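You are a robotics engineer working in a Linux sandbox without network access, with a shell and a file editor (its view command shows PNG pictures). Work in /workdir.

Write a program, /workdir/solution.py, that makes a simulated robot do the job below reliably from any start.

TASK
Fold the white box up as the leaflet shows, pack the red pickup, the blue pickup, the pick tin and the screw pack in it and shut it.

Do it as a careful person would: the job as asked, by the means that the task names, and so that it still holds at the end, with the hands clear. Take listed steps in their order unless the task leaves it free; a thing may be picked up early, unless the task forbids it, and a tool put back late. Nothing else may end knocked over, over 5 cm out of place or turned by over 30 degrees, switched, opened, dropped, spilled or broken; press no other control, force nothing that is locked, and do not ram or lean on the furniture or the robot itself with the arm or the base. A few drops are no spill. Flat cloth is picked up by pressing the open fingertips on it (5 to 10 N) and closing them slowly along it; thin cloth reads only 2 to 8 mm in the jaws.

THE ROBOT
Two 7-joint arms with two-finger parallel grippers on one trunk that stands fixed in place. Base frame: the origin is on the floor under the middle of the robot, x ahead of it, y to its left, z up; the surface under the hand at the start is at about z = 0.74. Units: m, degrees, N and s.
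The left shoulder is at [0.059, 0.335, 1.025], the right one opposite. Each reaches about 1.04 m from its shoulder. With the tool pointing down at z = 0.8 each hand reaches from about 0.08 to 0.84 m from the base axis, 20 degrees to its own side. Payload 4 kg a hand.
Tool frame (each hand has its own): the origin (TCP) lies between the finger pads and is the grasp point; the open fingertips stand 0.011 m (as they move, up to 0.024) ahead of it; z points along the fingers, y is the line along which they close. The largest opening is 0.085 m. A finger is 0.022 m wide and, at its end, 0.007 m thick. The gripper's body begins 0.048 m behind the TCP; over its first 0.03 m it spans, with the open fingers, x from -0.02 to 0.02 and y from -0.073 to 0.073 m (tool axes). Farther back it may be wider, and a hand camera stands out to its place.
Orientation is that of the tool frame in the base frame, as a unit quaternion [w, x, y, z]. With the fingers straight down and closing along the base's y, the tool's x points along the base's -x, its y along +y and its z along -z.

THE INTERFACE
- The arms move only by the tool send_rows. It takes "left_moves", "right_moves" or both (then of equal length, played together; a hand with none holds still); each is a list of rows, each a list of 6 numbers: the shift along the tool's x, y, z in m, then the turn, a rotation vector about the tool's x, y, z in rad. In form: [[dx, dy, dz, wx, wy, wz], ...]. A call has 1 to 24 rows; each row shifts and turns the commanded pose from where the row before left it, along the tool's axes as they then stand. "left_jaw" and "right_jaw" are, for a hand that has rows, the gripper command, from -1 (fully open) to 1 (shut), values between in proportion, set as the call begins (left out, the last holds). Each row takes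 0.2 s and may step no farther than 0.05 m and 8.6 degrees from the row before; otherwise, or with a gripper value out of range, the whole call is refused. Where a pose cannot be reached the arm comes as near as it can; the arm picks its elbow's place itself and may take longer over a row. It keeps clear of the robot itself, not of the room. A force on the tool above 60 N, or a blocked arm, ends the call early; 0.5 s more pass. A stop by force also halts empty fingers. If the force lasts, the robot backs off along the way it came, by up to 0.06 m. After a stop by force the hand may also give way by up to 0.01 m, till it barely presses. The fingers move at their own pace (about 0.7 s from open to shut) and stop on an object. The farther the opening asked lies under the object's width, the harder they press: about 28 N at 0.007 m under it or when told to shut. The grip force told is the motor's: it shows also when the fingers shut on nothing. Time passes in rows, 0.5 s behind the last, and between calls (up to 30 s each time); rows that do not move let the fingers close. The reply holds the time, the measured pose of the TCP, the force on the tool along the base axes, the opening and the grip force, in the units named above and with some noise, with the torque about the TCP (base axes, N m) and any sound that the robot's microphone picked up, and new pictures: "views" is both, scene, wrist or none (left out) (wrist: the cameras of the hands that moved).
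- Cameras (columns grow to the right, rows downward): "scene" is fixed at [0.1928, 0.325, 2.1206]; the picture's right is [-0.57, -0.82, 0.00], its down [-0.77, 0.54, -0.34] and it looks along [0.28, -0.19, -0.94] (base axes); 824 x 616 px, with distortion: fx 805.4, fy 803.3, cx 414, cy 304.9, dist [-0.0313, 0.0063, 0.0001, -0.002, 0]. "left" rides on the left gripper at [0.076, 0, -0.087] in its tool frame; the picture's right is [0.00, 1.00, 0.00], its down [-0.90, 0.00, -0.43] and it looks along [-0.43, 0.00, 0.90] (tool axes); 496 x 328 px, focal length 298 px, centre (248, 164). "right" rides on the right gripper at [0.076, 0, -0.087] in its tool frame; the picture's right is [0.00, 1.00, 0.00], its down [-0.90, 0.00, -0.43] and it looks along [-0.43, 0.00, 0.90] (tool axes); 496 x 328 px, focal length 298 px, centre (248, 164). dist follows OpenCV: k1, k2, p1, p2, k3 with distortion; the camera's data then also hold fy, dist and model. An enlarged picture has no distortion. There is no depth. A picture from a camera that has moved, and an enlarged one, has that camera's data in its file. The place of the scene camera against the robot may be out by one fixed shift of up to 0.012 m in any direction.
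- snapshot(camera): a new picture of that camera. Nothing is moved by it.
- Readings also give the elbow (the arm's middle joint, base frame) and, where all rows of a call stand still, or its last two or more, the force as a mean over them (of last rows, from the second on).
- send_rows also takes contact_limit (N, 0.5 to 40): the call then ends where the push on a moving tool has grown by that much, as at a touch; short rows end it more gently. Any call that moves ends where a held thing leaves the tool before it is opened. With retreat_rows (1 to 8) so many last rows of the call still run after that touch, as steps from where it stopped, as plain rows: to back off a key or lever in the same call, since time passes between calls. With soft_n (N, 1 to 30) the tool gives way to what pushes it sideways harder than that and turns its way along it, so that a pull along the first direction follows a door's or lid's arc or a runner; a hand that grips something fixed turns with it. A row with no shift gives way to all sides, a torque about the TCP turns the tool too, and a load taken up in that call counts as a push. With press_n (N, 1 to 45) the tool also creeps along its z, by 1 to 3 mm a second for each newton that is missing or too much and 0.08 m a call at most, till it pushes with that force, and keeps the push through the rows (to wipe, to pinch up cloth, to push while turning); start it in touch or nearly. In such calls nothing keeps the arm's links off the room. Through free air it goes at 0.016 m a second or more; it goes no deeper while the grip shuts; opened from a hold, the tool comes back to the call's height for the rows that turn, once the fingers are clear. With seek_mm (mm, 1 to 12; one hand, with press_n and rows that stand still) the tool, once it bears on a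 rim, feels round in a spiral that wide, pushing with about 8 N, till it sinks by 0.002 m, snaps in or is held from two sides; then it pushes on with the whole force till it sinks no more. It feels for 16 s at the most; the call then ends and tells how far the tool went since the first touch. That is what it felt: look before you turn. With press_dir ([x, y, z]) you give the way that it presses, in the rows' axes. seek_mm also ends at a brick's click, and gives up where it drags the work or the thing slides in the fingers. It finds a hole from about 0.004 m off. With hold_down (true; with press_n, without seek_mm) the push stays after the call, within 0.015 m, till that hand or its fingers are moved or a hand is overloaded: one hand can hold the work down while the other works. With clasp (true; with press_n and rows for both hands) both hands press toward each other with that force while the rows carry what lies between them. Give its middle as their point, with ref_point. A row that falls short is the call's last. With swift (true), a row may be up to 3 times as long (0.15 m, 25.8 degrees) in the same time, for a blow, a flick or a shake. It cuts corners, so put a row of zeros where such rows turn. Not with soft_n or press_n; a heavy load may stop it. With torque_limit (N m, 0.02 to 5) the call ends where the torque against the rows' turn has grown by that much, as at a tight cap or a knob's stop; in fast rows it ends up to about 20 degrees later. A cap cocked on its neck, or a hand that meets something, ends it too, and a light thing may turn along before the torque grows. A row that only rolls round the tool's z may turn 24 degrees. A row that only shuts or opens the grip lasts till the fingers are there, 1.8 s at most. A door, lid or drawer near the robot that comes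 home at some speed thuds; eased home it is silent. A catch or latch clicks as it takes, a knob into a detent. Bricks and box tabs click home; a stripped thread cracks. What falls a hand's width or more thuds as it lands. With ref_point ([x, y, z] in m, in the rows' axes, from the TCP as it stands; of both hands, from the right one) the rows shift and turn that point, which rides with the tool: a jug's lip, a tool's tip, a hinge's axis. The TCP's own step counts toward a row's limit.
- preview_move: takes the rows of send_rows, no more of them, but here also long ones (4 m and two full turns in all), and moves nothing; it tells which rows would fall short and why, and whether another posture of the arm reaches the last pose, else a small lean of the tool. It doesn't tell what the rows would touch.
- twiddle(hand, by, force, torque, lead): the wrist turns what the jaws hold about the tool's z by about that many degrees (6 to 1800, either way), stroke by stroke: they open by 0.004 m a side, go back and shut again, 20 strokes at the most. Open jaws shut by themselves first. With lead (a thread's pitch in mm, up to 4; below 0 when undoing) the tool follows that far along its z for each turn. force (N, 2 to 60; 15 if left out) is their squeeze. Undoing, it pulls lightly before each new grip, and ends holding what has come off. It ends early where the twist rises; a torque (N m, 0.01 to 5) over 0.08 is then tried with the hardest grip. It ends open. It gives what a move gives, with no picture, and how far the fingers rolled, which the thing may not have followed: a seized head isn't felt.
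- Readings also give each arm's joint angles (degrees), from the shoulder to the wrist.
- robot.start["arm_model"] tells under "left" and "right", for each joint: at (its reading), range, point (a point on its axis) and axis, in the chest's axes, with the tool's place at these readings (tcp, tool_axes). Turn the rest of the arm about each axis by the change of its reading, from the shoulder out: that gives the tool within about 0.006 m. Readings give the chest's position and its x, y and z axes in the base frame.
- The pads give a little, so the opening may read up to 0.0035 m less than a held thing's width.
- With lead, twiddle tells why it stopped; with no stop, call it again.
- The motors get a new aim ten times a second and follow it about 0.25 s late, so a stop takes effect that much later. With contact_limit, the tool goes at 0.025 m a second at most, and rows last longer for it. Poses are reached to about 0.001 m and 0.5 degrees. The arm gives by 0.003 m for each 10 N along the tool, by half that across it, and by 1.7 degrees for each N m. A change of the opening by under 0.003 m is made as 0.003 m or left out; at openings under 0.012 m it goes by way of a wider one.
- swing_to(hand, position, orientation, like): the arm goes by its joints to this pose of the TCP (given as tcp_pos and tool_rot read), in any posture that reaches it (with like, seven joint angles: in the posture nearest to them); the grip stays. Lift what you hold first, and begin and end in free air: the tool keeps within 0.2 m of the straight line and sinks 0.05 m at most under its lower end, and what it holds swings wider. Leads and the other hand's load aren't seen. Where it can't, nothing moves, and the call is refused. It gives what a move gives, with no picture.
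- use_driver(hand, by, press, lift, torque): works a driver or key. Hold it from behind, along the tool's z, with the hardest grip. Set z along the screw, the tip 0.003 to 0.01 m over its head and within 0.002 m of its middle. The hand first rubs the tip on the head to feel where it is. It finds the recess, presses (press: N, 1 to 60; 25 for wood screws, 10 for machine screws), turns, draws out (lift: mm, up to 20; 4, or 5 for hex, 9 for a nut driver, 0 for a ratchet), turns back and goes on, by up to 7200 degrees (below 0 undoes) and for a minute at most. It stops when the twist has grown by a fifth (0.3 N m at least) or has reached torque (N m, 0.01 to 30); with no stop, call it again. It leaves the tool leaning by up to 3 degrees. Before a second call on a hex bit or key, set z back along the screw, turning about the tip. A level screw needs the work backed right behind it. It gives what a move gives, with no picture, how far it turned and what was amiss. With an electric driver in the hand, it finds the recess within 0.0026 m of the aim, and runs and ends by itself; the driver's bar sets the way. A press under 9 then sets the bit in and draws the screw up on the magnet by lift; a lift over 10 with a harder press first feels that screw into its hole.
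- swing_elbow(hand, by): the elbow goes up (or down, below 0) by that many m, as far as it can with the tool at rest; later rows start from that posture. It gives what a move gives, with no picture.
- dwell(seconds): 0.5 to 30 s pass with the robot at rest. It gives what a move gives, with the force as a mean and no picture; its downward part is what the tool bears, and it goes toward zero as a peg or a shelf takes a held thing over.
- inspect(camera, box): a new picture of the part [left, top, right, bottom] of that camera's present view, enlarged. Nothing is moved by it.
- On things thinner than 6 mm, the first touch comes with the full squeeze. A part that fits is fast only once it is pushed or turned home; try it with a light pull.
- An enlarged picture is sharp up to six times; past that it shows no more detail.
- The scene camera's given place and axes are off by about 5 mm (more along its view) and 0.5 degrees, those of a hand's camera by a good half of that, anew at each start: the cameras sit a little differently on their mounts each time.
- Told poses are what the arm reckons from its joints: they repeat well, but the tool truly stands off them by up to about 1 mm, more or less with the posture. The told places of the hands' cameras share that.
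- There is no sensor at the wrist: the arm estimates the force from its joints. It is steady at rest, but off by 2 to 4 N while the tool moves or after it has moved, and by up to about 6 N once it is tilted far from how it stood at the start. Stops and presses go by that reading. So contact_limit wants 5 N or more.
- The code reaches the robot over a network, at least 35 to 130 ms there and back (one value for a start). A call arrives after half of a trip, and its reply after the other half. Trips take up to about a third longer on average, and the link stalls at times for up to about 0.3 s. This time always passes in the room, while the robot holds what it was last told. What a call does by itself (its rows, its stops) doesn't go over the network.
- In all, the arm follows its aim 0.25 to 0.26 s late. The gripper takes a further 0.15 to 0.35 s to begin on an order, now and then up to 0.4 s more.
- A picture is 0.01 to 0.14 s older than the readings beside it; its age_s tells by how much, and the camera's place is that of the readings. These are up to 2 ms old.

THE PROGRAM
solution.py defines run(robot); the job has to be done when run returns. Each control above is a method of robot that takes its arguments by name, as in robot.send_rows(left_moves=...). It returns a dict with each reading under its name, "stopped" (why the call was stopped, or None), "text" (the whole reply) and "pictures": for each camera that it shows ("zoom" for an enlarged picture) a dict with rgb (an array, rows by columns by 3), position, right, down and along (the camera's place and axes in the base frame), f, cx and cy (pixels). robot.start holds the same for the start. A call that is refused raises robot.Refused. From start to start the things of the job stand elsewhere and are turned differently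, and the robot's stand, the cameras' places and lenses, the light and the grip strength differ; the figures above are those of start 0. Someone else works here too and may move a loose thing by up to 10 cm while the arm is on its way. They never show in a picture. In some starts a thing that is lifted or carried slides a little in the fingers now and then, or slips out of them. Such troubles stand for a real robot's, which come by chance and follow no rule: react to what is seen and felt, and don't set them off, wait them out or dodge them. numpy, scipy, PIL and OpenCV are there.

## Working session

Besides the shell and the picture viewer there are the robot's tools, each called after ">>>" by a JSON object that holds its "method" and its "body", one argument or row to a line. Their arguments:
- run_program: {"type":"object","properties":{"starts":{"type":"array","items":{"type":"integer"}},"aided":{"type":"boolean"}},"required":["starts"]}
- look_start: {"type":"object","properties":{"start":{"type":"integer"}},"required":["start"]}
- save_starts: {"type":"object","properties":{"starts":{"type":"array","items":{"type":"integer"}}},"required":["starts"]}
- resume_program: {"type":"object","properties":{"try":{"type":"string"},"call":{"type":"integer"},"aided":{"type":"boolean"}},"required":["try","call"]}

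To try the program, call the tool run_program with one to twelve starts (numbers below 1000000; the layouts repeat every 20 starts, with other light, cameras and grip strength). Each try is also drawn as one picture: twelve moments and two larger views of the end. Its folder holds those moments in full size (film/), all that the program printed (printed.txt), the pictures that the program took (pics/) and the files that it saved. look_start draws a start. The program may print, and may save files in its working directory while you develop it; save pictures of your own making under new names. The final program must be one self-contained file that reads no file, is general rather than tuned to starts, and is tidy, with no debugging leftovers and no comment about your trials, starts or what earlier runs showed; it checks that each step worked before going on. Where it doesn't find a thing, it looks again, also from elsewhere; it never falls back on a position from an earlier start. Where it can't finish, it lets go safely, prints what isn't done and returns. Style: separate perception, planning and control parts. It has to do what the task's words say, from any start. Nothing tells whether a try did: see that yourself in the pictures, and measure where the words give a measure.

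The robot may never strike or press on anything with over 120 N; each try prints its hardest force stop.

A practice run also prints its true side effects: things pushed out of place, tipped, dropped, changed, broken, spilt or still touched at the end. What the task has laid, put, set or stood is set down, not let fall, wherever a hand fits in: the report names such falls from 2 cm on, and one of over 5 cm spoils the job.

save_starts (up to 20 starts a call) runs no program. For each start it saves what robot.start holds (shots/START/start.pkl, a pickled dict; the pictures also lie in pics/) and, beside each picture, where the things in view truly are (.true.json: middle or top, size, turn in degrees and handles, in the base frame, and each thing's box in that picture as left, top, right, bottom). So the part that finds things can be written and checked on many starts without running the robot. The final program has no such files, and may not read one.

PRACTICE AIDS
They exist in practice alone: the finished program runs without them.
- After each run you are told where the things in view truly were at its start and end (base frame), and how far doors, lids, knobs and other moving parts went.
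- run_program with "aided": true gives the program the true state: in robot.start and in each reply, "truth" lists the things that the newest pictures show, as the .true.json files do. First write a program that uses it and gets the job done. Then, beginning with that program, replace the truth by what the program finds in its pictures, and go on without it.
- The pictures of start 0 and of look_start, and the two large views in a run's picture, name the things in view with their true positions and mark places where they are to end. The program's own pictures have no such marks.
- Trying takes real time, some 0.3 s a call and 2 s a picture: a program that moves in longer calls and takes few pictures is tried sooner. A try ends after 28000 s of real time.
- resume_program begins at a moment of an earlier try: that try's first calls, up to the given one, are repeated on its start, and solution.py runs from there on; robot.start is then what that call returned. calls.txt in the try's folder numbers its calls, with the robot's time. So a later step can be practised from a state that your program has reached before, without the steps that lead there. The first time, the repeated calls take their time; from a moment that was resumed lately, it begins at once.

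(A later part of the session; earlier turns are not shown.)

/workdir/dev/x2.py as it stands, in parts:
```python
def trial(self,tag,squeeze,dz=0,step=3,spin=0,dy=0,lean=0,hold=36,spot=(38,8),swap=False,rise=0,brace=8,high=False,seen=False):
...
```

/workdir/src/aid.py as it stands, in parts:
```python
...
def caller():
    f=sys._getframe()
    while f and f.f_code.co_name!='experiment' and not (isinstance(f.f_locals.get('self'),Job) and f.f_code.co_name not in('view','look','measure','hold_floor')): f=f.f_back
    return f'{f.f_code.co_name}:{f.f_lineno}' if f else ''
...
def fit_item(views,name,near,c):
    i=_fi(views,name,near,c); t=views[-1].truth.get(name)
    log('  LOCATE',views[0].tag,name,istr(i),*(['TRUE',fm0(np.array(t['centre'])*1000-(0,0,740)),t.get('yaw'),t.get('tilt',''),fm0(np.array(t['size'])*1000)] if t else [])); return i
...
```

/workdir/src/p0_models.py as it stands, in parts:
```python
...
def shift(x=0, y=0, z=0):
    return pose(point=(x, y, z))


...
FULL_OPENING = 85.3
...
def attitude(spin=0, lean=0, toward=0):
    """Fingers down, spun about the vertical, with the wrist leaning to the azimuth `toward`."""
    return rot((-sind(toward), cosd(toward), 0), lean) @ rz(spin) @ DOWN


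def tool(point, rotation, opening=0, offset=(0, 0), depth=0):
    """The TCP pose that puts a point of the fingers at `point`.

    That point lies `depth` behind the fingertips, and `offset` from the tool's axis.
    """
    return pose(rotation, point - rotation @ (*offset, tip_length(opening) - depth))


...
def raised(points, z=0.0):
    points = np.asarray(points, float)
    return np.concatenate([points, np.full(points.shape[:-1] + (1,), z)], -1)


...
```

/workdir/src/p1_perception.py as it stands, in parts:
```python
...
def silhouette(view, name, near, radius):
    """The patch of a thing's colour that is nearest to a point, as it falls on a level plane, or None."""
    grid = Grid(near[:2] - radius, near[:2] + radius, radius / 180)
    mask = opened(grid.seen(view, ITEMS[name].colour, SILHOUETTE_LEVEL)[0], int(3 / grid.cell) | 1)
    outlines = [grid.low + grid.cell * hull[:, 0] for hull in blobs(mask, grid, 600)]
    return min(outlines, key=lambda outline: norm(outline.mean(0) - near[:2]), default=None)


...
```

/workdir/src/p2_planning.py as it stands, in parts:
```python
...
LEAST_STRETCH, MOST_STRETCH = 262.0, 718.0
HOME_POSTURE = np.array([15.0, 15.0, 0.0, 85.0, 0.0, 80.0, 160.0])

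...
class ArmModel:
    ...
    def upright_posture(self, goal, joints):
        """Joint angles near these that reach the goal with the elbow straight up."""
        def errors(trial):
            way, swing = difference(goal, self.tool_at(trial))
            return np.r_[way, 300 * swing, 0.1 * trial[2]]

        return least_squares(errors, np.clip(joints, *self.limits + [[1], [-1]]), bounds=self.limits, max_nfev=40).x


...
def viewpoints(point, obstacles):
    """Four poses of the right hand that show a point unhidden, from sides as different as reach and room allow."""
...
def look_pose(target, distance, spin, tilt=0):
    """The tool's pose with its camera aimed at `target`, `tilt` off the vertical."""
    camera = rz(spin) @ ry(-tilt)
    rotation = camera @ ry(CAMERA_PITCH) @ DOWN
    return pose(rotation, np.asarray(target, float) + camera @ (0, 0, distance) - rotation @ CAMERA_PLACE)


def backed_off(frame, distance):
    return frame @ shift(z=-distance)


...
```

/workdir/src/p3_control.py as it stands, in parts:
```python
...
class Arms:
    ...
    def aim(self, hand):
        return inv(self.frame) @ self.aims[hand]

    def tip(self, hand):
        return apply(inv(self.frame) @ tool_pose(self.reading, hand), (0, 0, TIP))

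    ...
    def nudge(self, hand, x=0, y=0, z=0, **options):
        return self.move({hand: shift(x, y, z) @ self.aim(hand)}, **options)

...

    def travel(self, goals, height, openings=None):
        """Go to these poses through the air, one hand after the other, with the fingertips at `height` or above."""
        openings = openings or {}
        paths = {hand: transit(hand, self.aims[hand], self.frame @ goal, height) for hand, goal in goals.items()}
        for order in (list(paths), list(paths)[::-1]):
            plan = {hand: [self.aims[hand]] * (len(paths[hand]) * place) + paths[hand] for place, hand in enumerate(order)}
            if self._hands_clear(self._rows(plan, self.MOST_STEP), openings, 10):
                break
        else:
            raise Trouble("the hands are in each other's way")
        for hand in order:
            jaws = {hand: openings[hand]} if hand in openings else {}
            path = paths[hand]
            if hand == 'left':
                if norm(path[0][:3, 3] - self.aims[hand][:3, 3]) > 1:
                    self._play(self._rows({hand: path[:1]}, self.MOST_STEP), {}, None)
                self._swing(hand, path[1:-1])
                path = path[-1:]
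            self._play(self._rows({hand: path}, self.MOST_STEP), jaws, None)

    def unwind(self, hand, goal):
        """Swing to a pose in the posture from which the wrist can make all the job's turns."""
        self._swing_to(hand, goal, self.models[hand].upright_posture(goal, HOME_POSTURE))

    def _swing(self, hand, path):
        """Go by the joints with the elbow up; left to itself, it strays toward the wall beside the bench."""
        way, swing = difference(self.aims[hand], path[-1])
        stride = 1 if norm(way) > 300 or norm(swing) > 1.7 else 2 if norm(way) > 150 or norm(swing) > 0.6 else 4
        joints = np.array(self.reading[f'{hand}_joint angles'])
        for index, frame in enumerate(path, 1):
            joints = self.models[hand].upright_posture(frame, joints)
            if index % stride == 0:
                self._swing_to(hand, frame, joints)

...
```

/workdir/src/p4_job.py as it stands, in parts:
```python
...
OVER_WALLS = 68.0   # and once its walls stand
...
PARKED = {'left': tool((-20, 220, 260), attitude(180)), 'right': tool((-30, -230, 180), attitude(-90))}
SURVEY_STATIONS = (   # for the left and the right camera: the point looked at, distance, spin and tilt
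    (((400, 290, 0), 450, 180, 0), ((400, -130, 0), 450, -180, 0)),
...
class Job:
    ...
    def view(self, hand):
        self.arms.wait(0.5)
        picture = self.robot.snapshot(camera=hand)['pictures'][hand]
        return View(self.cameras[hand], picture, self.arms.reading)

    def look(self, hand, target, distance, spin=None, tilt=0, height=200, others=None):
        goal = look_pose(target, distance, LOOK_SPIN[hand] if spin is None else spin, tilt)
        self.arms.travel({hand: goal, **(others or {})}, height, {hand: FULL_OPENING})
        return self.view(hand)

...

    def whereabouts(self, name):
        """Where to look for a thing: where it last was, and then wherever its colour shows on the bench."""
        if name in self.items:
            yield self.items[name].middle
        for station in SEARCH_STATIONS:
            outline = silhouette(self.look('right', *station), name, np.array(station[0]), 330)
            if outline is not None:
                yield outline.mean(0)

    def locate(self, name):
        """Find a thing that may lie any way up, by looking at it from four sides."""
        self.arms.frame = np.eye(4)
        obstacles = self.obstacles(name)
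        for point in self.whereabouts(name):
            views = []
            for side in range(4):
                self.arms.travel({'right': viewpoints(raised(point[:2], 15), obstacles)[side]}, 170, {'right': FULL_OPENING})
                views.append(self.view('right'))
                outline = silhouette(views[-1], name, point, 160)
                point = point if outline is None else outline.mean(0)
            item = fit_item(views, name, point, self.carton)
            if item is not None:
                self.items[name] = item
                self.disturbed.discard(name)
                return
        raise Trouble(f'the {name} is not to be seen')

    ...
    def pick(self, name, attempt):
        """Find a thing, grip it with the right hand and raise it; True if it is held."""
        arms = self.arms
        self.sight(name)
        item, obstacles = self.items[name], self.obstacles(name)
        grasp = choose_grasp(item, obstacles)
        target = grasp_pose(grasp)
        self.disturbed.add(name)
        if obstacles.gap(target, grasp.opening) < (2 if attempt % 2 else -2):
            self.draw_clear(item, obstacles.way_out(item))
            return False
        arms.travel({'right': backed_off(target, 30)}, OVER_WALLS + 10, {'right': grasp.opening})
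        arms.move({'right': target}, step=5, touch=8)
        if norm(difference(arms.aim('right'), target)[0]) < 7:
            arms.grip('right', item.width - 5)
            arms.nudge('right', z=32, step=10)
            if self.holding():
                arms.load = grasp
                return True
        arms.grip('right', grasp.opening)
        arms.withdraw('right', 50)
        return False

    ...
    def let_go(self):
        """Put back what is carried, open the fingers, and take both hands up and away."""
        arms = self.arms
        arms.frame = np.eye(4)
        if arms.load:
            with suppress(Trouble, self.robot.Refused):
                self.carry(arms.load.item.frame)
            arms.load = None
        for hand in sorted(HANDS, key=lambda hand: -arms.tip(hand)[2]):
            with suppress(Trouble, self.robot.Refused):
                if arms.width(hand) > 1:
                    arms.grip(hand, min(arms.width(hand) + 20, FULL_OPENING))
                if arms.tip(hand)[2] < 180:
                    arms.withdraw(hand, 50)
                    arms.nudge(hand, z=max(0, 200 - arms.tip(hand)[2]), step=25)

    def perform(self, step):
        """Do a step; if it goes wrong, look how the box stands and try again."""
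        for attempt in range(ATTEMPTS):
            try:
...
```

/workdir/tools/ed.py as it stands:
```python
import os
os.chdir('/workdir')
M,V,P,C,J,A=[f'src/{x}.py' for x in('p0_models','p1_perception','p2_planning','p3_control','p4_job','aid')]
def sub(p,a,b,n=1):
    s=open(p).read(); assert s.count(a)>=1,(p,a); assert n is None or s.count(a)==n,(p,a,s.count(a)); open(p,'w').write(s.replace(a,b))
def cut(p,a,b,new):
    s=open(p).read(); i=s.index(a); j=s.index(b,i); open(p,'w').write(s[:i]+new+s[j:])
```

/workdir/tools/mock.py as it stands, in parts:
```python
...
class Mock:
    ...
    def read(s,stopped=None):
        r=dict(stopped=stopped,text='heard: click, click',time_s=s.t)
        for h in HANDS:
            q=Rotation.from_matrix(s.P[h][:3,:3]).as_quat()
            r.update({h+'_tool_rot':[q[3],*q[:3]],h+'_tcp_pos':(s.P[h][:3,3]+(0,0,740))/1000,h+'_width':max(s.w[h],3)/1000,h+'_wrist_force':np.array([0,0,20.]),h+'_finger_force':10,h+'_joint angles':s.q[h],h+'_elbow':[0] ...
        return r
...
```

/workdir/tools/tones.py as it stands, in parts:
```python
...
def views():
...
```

View /tmp/a.jpg

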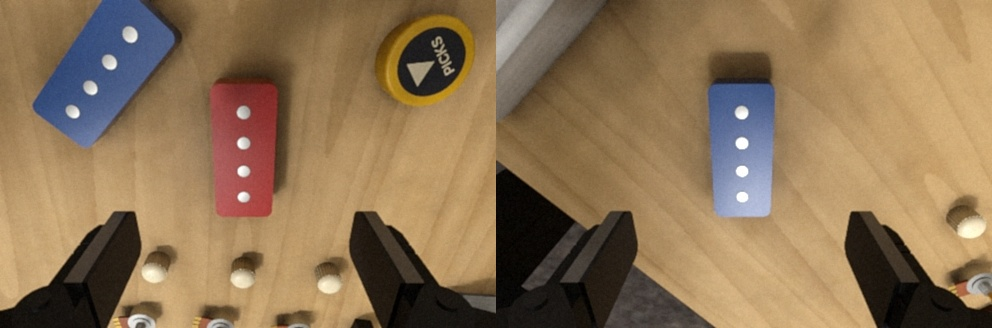

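```bash
cd /workdir && python3 - <<'E'
exec(open('tools/ed.py').read())
sub(P,'''"""Joint angles near these that reach the goal with the elbow straight up."""''','''"""Joint angles near these that reach the goal with the elbow straight up and the forearm not turned over."""''')
sub(P,"return np.r_[way, 300 * swing, 0.1 * trial[2]]","return np.r_[way, 300 * swing, 0.1 * trial[2], 0.5 * max(0, abs(trial[4]) - MOST_FOREARM_ROLL)]")
sub(P,"HOME_POSTURE = np.array(","MOST_FOREARM_ROLL = 100.0\nHOME_POSTURE = np.array(")
sub(C,"def travel(self, goals, height, openings=None):","def travel(self, goals, height, openings=None, by_joints=False):")
sub(C,"            if hand == 'left':\n","            if by_joints or hand == 'left':\n")
sub(C,'''"""Go by the joints with the elbow up; left to itself, it strays toward the wall beside the bench."""''','''"""Go by the joints with the elbow up. Left to themselves, elbows stray outward and wrists turn over."""''')
sub(C,'''    def unwind(self, hand, goal):''','''    def wound_up(self, hand):
        joints = self.reading[f'{hand}_joint angles']
        return abs(joints[4]) > MOST_FOREARM_ROLL + 15 or abs(joints[6]) > 172

    def unwind(self, hand, goal):''')
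sub(J,'''    def whereabouts(self, name):''','''    def peer(self, frame):
        """A picture from this pose of the right hand, however it is turned."""
        self.arms.travel({'right': frame}, 170, {'right': FULL_OPENING}, by_joints=True)
        return self.view('right')

    def whereabouts(self, name):''')
sub(J,"outline = silhouette(self.look('right', *station), name,","outline = silhouette(self.peer(look_pose(*station)), name,")
sub(J,'''                self.arms.travel({'right': viewpoints(raised(point[:2], 15), obstacles)[side]}, 170, {'right': FULL_OPENING})
                views.append(self.view('right'))
''','''                views.append(self.peer(viewpoints(raised(point[:2], 15), obstacles)[side]))
''')
sub(J,'''        arms.travel({'right': backed_off(target, 30)}, OVER_WALLS + 10, {'right': grasp.opening})''',
'''        arms.travel({'right': backed_off(target, 30)}, OVER_WALLS + 10, {'right': grasp.opening}, by_joints=arms.tip('right')[2] > 100)''')
sub(J,'''                    arms.nudge(hand, z=max(0, 200 - arms.tip(hand)[2]), step=25)
''','''                    arms.nudge(hand, z=max(0, 200 - arms.tip(hand)[2]), step=25)
            with suppress(Trouble, self.robot.Refused):
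                if arms.wound_up(hand):
                    arms.unwind(hand, shift(z=max(0, 200 - arms.tip(hand)[2])) @ arms.aim(hand))
''')
sub(A,"not in('view','look','measure','hold_floor')","not in('view','look','measure','hold_floor','peer')")
E
sed -n 1,286p src/p0_models.py
```

```text
"""Fold the white mailer box as its leaflet shows, pack four things in it and shut it.

Lengths are in mm and angles in degrees. The bench frame is the robot's base frame raised to the
bench top. The box frame has its origin on the bench under the middle of the box's floor, with X
away from the robot and Y toward the lid.
"""
import re
from collections import namedtuple
from contextlib import suppress
from itertools import product

import cv2
import numpy as np
from scipy.optimize import least_squares
from scipy.spatial.transform import Rotation

inv = np.linalg.inv
norm = np.linalg.norm


class Trouble(Exception):
    """A step of the job could not be done."""


class Slip(Trouble):
    """The thing that was being carried has left the fingers."""


# --------------------------------------------------------------------------------------------
# Geometry
# --------------------------------------------------------------------------------------------

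def sind(angle):
    return np.sin(np.radians(angle))


def cosd(angle):
    return np.cos(np.radians(angle))


def unit(vector):
    return np.asarray(vector, float) / norm(vector)


def wrapped(angle, period=360):
    return (angle + period / 2) % period - period / 2


def rot(axis, angle):
    return cv2.Rodrigues(unit(axis) * np.radians(angle))[0]


def rx(angle):
    return rot((1, 0, 0), angle)


def ry(angle):
    return rot((0, 1, 0), angle)


def rz(angle):
    return rot((0, 0, 1), angle)


def pose(rotation=np.eye(3), point=(0, 0, 0)):
    matrix = np.eye(4)
    matrix[:3, :3] = rotation
    matrix[:3, 3] = point
    return matrix


def shift(x=0, y=0, z=0):
    return pose(point=(x, y, z))


def level_pose(x, y, yaw):
    return pose(rz(yaw), (x, y, 0))


def yaw_of(frame):
    return np.degrees(np.arctan2(frame[1, 0], frame[0, 0]))


def apply(frame, points):
    return np.asarray(points, float) @ frame[:3, :3].T + frame[:3, 3]


def turn(point, axis, angle):
    """The rigid motion about the line through point along axis."""
    rotation = rot(axis, angle)
    return pose(rotation, np.asarray(point, float) - rotation @ point)


def difference(start, end):
    """Shift and rotation vector (rad) from start to end, in the axes of start."""
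    step = inv(start) @ end
    return step[:3, 3], Rotation.from_matrix(step[:3, :3]).as_rotvec()


# --------------------------------------------------------------------------------------------
# Models: the grippers, the box and the things to pack
# --------------------------------------------------------------------------------------------

HANDS = ('left', 'right')
OTHER = {'left': 'right', 'right': 'left'}
BENCH_HEIGHT = 740.0
FULL_OPENING = 85.3
TIP = 24.0            # from the TCP to the end of the shut fingers
HALF_FINGER = 11.0    # half a finger's width
WRIST = 309.0         # from the TCP back to the middle of the wrist
CAMERA_PLACE = np.array([76.0, 0.0, -87.0])
CAMERA_PITCH = 25.5
DOWN = np.diag([-1.0, 1.0, -1.0])


def tip_length(opening):
    """The fingertips draw back on an arc as they open."""
    return TIP - 0.94 * (56.8 - np.sqrt(57 ** 2 - (opening / 2 - 5) ** 2))


def attitude(spin=0, lean=0, toward=0):
    """Fingers down, spun about the vertical, with the wrist leaning to the azimuth `toward`."""
    return rot((-sind(toward), cosd(toward), 0), lean) @ rz(spin) @ DOWN


def tool(point, rotation, opening=0, offset=(0, 0), depth=0):
    """The TCP pose that puts a point of the fingers at `point`.

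    That point lies `depth` behind the fingertips, and `offset` from the tool's axis.
    """
    return pose(rotation, point - rotation @ (*offset, tip_length(opening) - depth))


def gripper_blocks(opening):
    """The gripper, its camera and the wrist as blocks in the tool frame: (block, axis, low/high)."""
    half, end = opening / 2, tip_length(opening)
    knuckle = max(60, 30 + half)
    return np.array([
        (-11, 11, half, half + 11.5, end - 40, end), (-11, 11, -half - 11.5, -half, end - 40, end),
        (-13.5, 13.5, half, half + 30, -48, end - 40), (-13.5, 13.5, -half - 30, -half, -48, end - 40),
        (-19, 19, -knuckle, knuckle, -70, -48), (-19, 19, -40, 40, -96, -70),
        (-35, 35, -35, 35, -200, -96), (-44, 44, -44, 44, -350, -200),
        (64, 98, -12, 12, -116, -84), (35, 82, -45, 45, -161, -136), (-55, -32, -12, 12, -119, -81),
    ], float).reshape(-1, 3, 2)


def gripper_skin(opening, spacing=14):
    """Points all over the gripper's surface, in the tool frame."""
    skin = []
    for block in gripper_blocks(opening):
        ticks = [np.linspace(low, high, int((high - low) / spacing) + 2) for low, high in block]
        grid = np.stack(np.meshgrid(*ticks), -1).reshape(-1, 3)
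        skin.append(grid[((grid == block[:, 0]) | (grid == block[:, 1])).sum(1) >= 2])
    return np.concatenate(skin)


Panel = namedtuple('Panel', 'parent pivot axis outline cuts')
HALF_CARD = 1.5
SIDE_HINGE, SIDE_HEIGHT, EAR_HINGE, WING_HINGE = 86.5, 48.5, 73.2, 81.5
FRONT_HINGE, TOP_HINGE, INNER_HINGE, INNER_EDGE = -76.5, -124.7, -131.7, -176.5
BACK_HINGE, LID_HINGE, FLAP_HINGE, FLAP_EDGE = 76.6, 124.9, 267.8, 307.0
ENDS = {'near': -1, 'far': 1}


def blank_panels():
    """The panels of the flat blank, parents first. `cuts` are the free edges of each."""
    def mirrored(line):
        return [(-x, y) for x, y in line[::-1]]

    def across(parent, y, way, half, open_end=False):
        cuts = [half + mirrored(half)] if open_end else [half, mirrored(half)]
        return Panel(parent, (0, y, HALF_CARD), (way, 0, 0), half + mirrored(half), cuts)

    base = [(SIDE_HINGE, FRONT_HINGE), (SIDE_HINGE, BACK_HINGE)]
    slot = [(30, -72), (30, -67.2), (66.5, -67.2), (66.5, -72), (30, -72)]
    panels = {
        'base': Panel(None, None, None, base + mirrored(base), [slot, mirrored(slot)]),
        'front': across('base', FRONT_HINGE, -1, [(88, FRONT_HINGE), (88, TOP_HINGE)]),
        'top': across('front', TOP_HINGE, -1, [(84.5, TOP_HINGE), (84, INNER_HINGE)]),
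        'inner': across('top', INNER_HINGE, -1, [(84, INNER_HINGE), (81.5, INNER_EDGE), (64.5, INNER_EDGE),
                                                 (64.5, -179.5), (31.5, -179.5), (31.5, INNER_EDGE)], True),
        'back': across('base', BACK_HINGE, 1, [(87, BACK_HINGE), (87, LID_HINGE)]),
        'lid': across('back', LID_HINGE, 1, [(82.5, LID_HINGE), (82.5, FLAP_HINGE)])._replace(cuts=[]),
        'flap': across('lid', FLAP_HINGE, 1, [(77.5, FLAP_HINGE), (66.5, FLAP_EDGE)], True),
    }
    for end, sign in ENDS.items():
        def here(line):
            return [(sign * x, y) for x, y in line]

        edge = SIDE_HINGE + SIDE_HEIGHT
        side = here([(SIDE_HINGE, -EAR_HINGE), (edge, -EAR_HINGE), (edge, EAR_HINGE), (SIDE_HINGE, EAR_HINGE)])
        wing = here([(82.5, 131), (92, 134), (98, 138), (106, 148), (114, 162), (121.5, 176), (121.5, 246), (82.5, 261)])
        panels[f'{end}_side'] = Panel('base', (sign * SIDE_HINGE, 0, HALF_CARD), (0, -sign, 0), side, [side[1:3]])
        panels[f'{end}_wing'] = Panel('lid', (sign * WING_HINGE, 0, HALF_CARD), (0, -sign, 0), wing, [wing])
        for name, way, length in (('front', -1, 132.5), ('back', 1, 128.5)):
            ear = here([(90, way * EAR_HINGE), (90, way * length), (124, way * length),
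                        (133.5, way * (length - 19.5)), (133.5, way * EAR_HINGE)])
            panels[f'{end}_{name}_ear'] = Panel(f'{end}_side', (0, way * EAR_HINGE, HALF_CARD), (way, 0, 0), ear, [ear])
    return panels


PANELS = blank_panels()
TRAY_WALLS = ('front', 'top', 'inner', 'near_side', 'far_side', 'near_back_ear', 'far_back_ear')


def folded(name, **angles):
    """Where a panel goes, from the flat blank to the box frame, with the hinges at these angles."""
    panel = PANELS[name]
    if panel.parent is None:
        return np.eye(4)
    return folded(panel.parent, **angles) @ turn(panel.pivot, panel.axis, angles.get(name, 0))


def lineage(name):
    """The hinges between the box's floor and a panel."""
    return [] if name == 'base' else [name] + lineage(PANELS[name].parent)


class Carton:
    """What is known of the box: its pose on the bench and the angle of every hinge."""

    def __init__(self, frame):
        self.frame = frame
        self.angles = {name: 0.0 for name in PANELS if name != 'base'}

    def places(self, **changed):
        """Where each panel goes, from the flat blank to the bench."""
        angles, places = {**self.angles, **changed}, {'base': self.frame}
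        for name in self.angles:
            panel = PANELS[name]
            places[name] = places[panel.parent] @ turn(panel.pivot, panel.axis, angles[name])
        return places


def raised(points, z=0.0):
    points = np.asarray(points, float)
    return np.concatenate([points, np.full(points.shape[:-1] + (1,), z)], -1)


def rim(polygons, spacing=12):
    """Points along the edges of these polygons."""
    return raised(np.concatenate([np.linspace(a, b, int(norm(b - a) / spacing) + 2) for polygon in map(np.array, polygons)
                                  for a, b in zip(polygon, np.roll(polygon, -1, 0))]))


Kind = namedtuple('Kind', 'colour round size place')
ITEMS = {   # in packing order; `size` is length, width and height, and `place` x, y and yaw in the box frame
    'red pickup': Kind('red', False, (89, 38, 21), (-30, 30, 0)),
    'blue pickup': Kind('blue', False, (89, 38, 21), (-30, -26, 0)),
    'pick tin': Kind('gold', True, (48, 48, 19), (46, 34, 0)),
    'screw pack': Kind('green', False, (60, 36, 19), (49, -27, -90)),
}
LABEL_RADIUS = 16.5   # of the tin's lid


class Item:
    """A thing to pack as it lies: the frame under its middle, and its size along that frame's axes."""

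    def __init__(self, name, frame, size=None):
        self.name, self.frame, self.kind = name, frame, ITEMS[name]
        self.size = self.length, self.width, self.height = size or self.kind.size
        self.middle = apply(frame, (0, 0, self.height / 2))

    def at(self, frame):
        return Item(self.name, frame, self.size)

    def outline(self):
        if self.kind.round:
            around = np.arange(0, 360, 20)
            return np.c_[cosd(around), sind(around)] * self.width / 2
        x, y, bevel = self.length / 2, self.width / 2, 2.5
        half = np.array([(x, y - bevel), (x - bevel, y), (bevel - x, y), (-x, y - bevel)])
        return np.r_[half, -half]

    def corners(self):
        return apply(self.frame, np.r_[raised(self.outline()), raised(self.outline(), self.height)])

    def footprint(self):
        return convex_outline(self.corners())

    def stands_upright(self):
        return self.size == self.kind.size and self.frame[2, 2] > 0.999 and self.frame[2, 3] < 9


def convex_outline(points):
    return cv2.convexHull(points[:, :2].astype(np.float32))[:, 0]
```

```bash
cd /workdir && python3 - <<'E'
exec(open('tools/ed.py').read())
sub(J,", by_joints=arms.tip('right')[2] > 100)",")")
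sub(J,'''            item = fit_item(views, name, point, self.carton)
''','''            self.arms.travel({'right': AT_EASE}, 170, by_joints=True)
            item = fit_item(views, name, point, self.carton)
''')
sub(J,"SURVEY_STATIONS = (","AT_EASE = tool((430, -200, 200), attitude(-90))     # the right hand, in the bench frame\nSURVEY_STATIONS = (")
E
./mk
```

```text
(no output)
```

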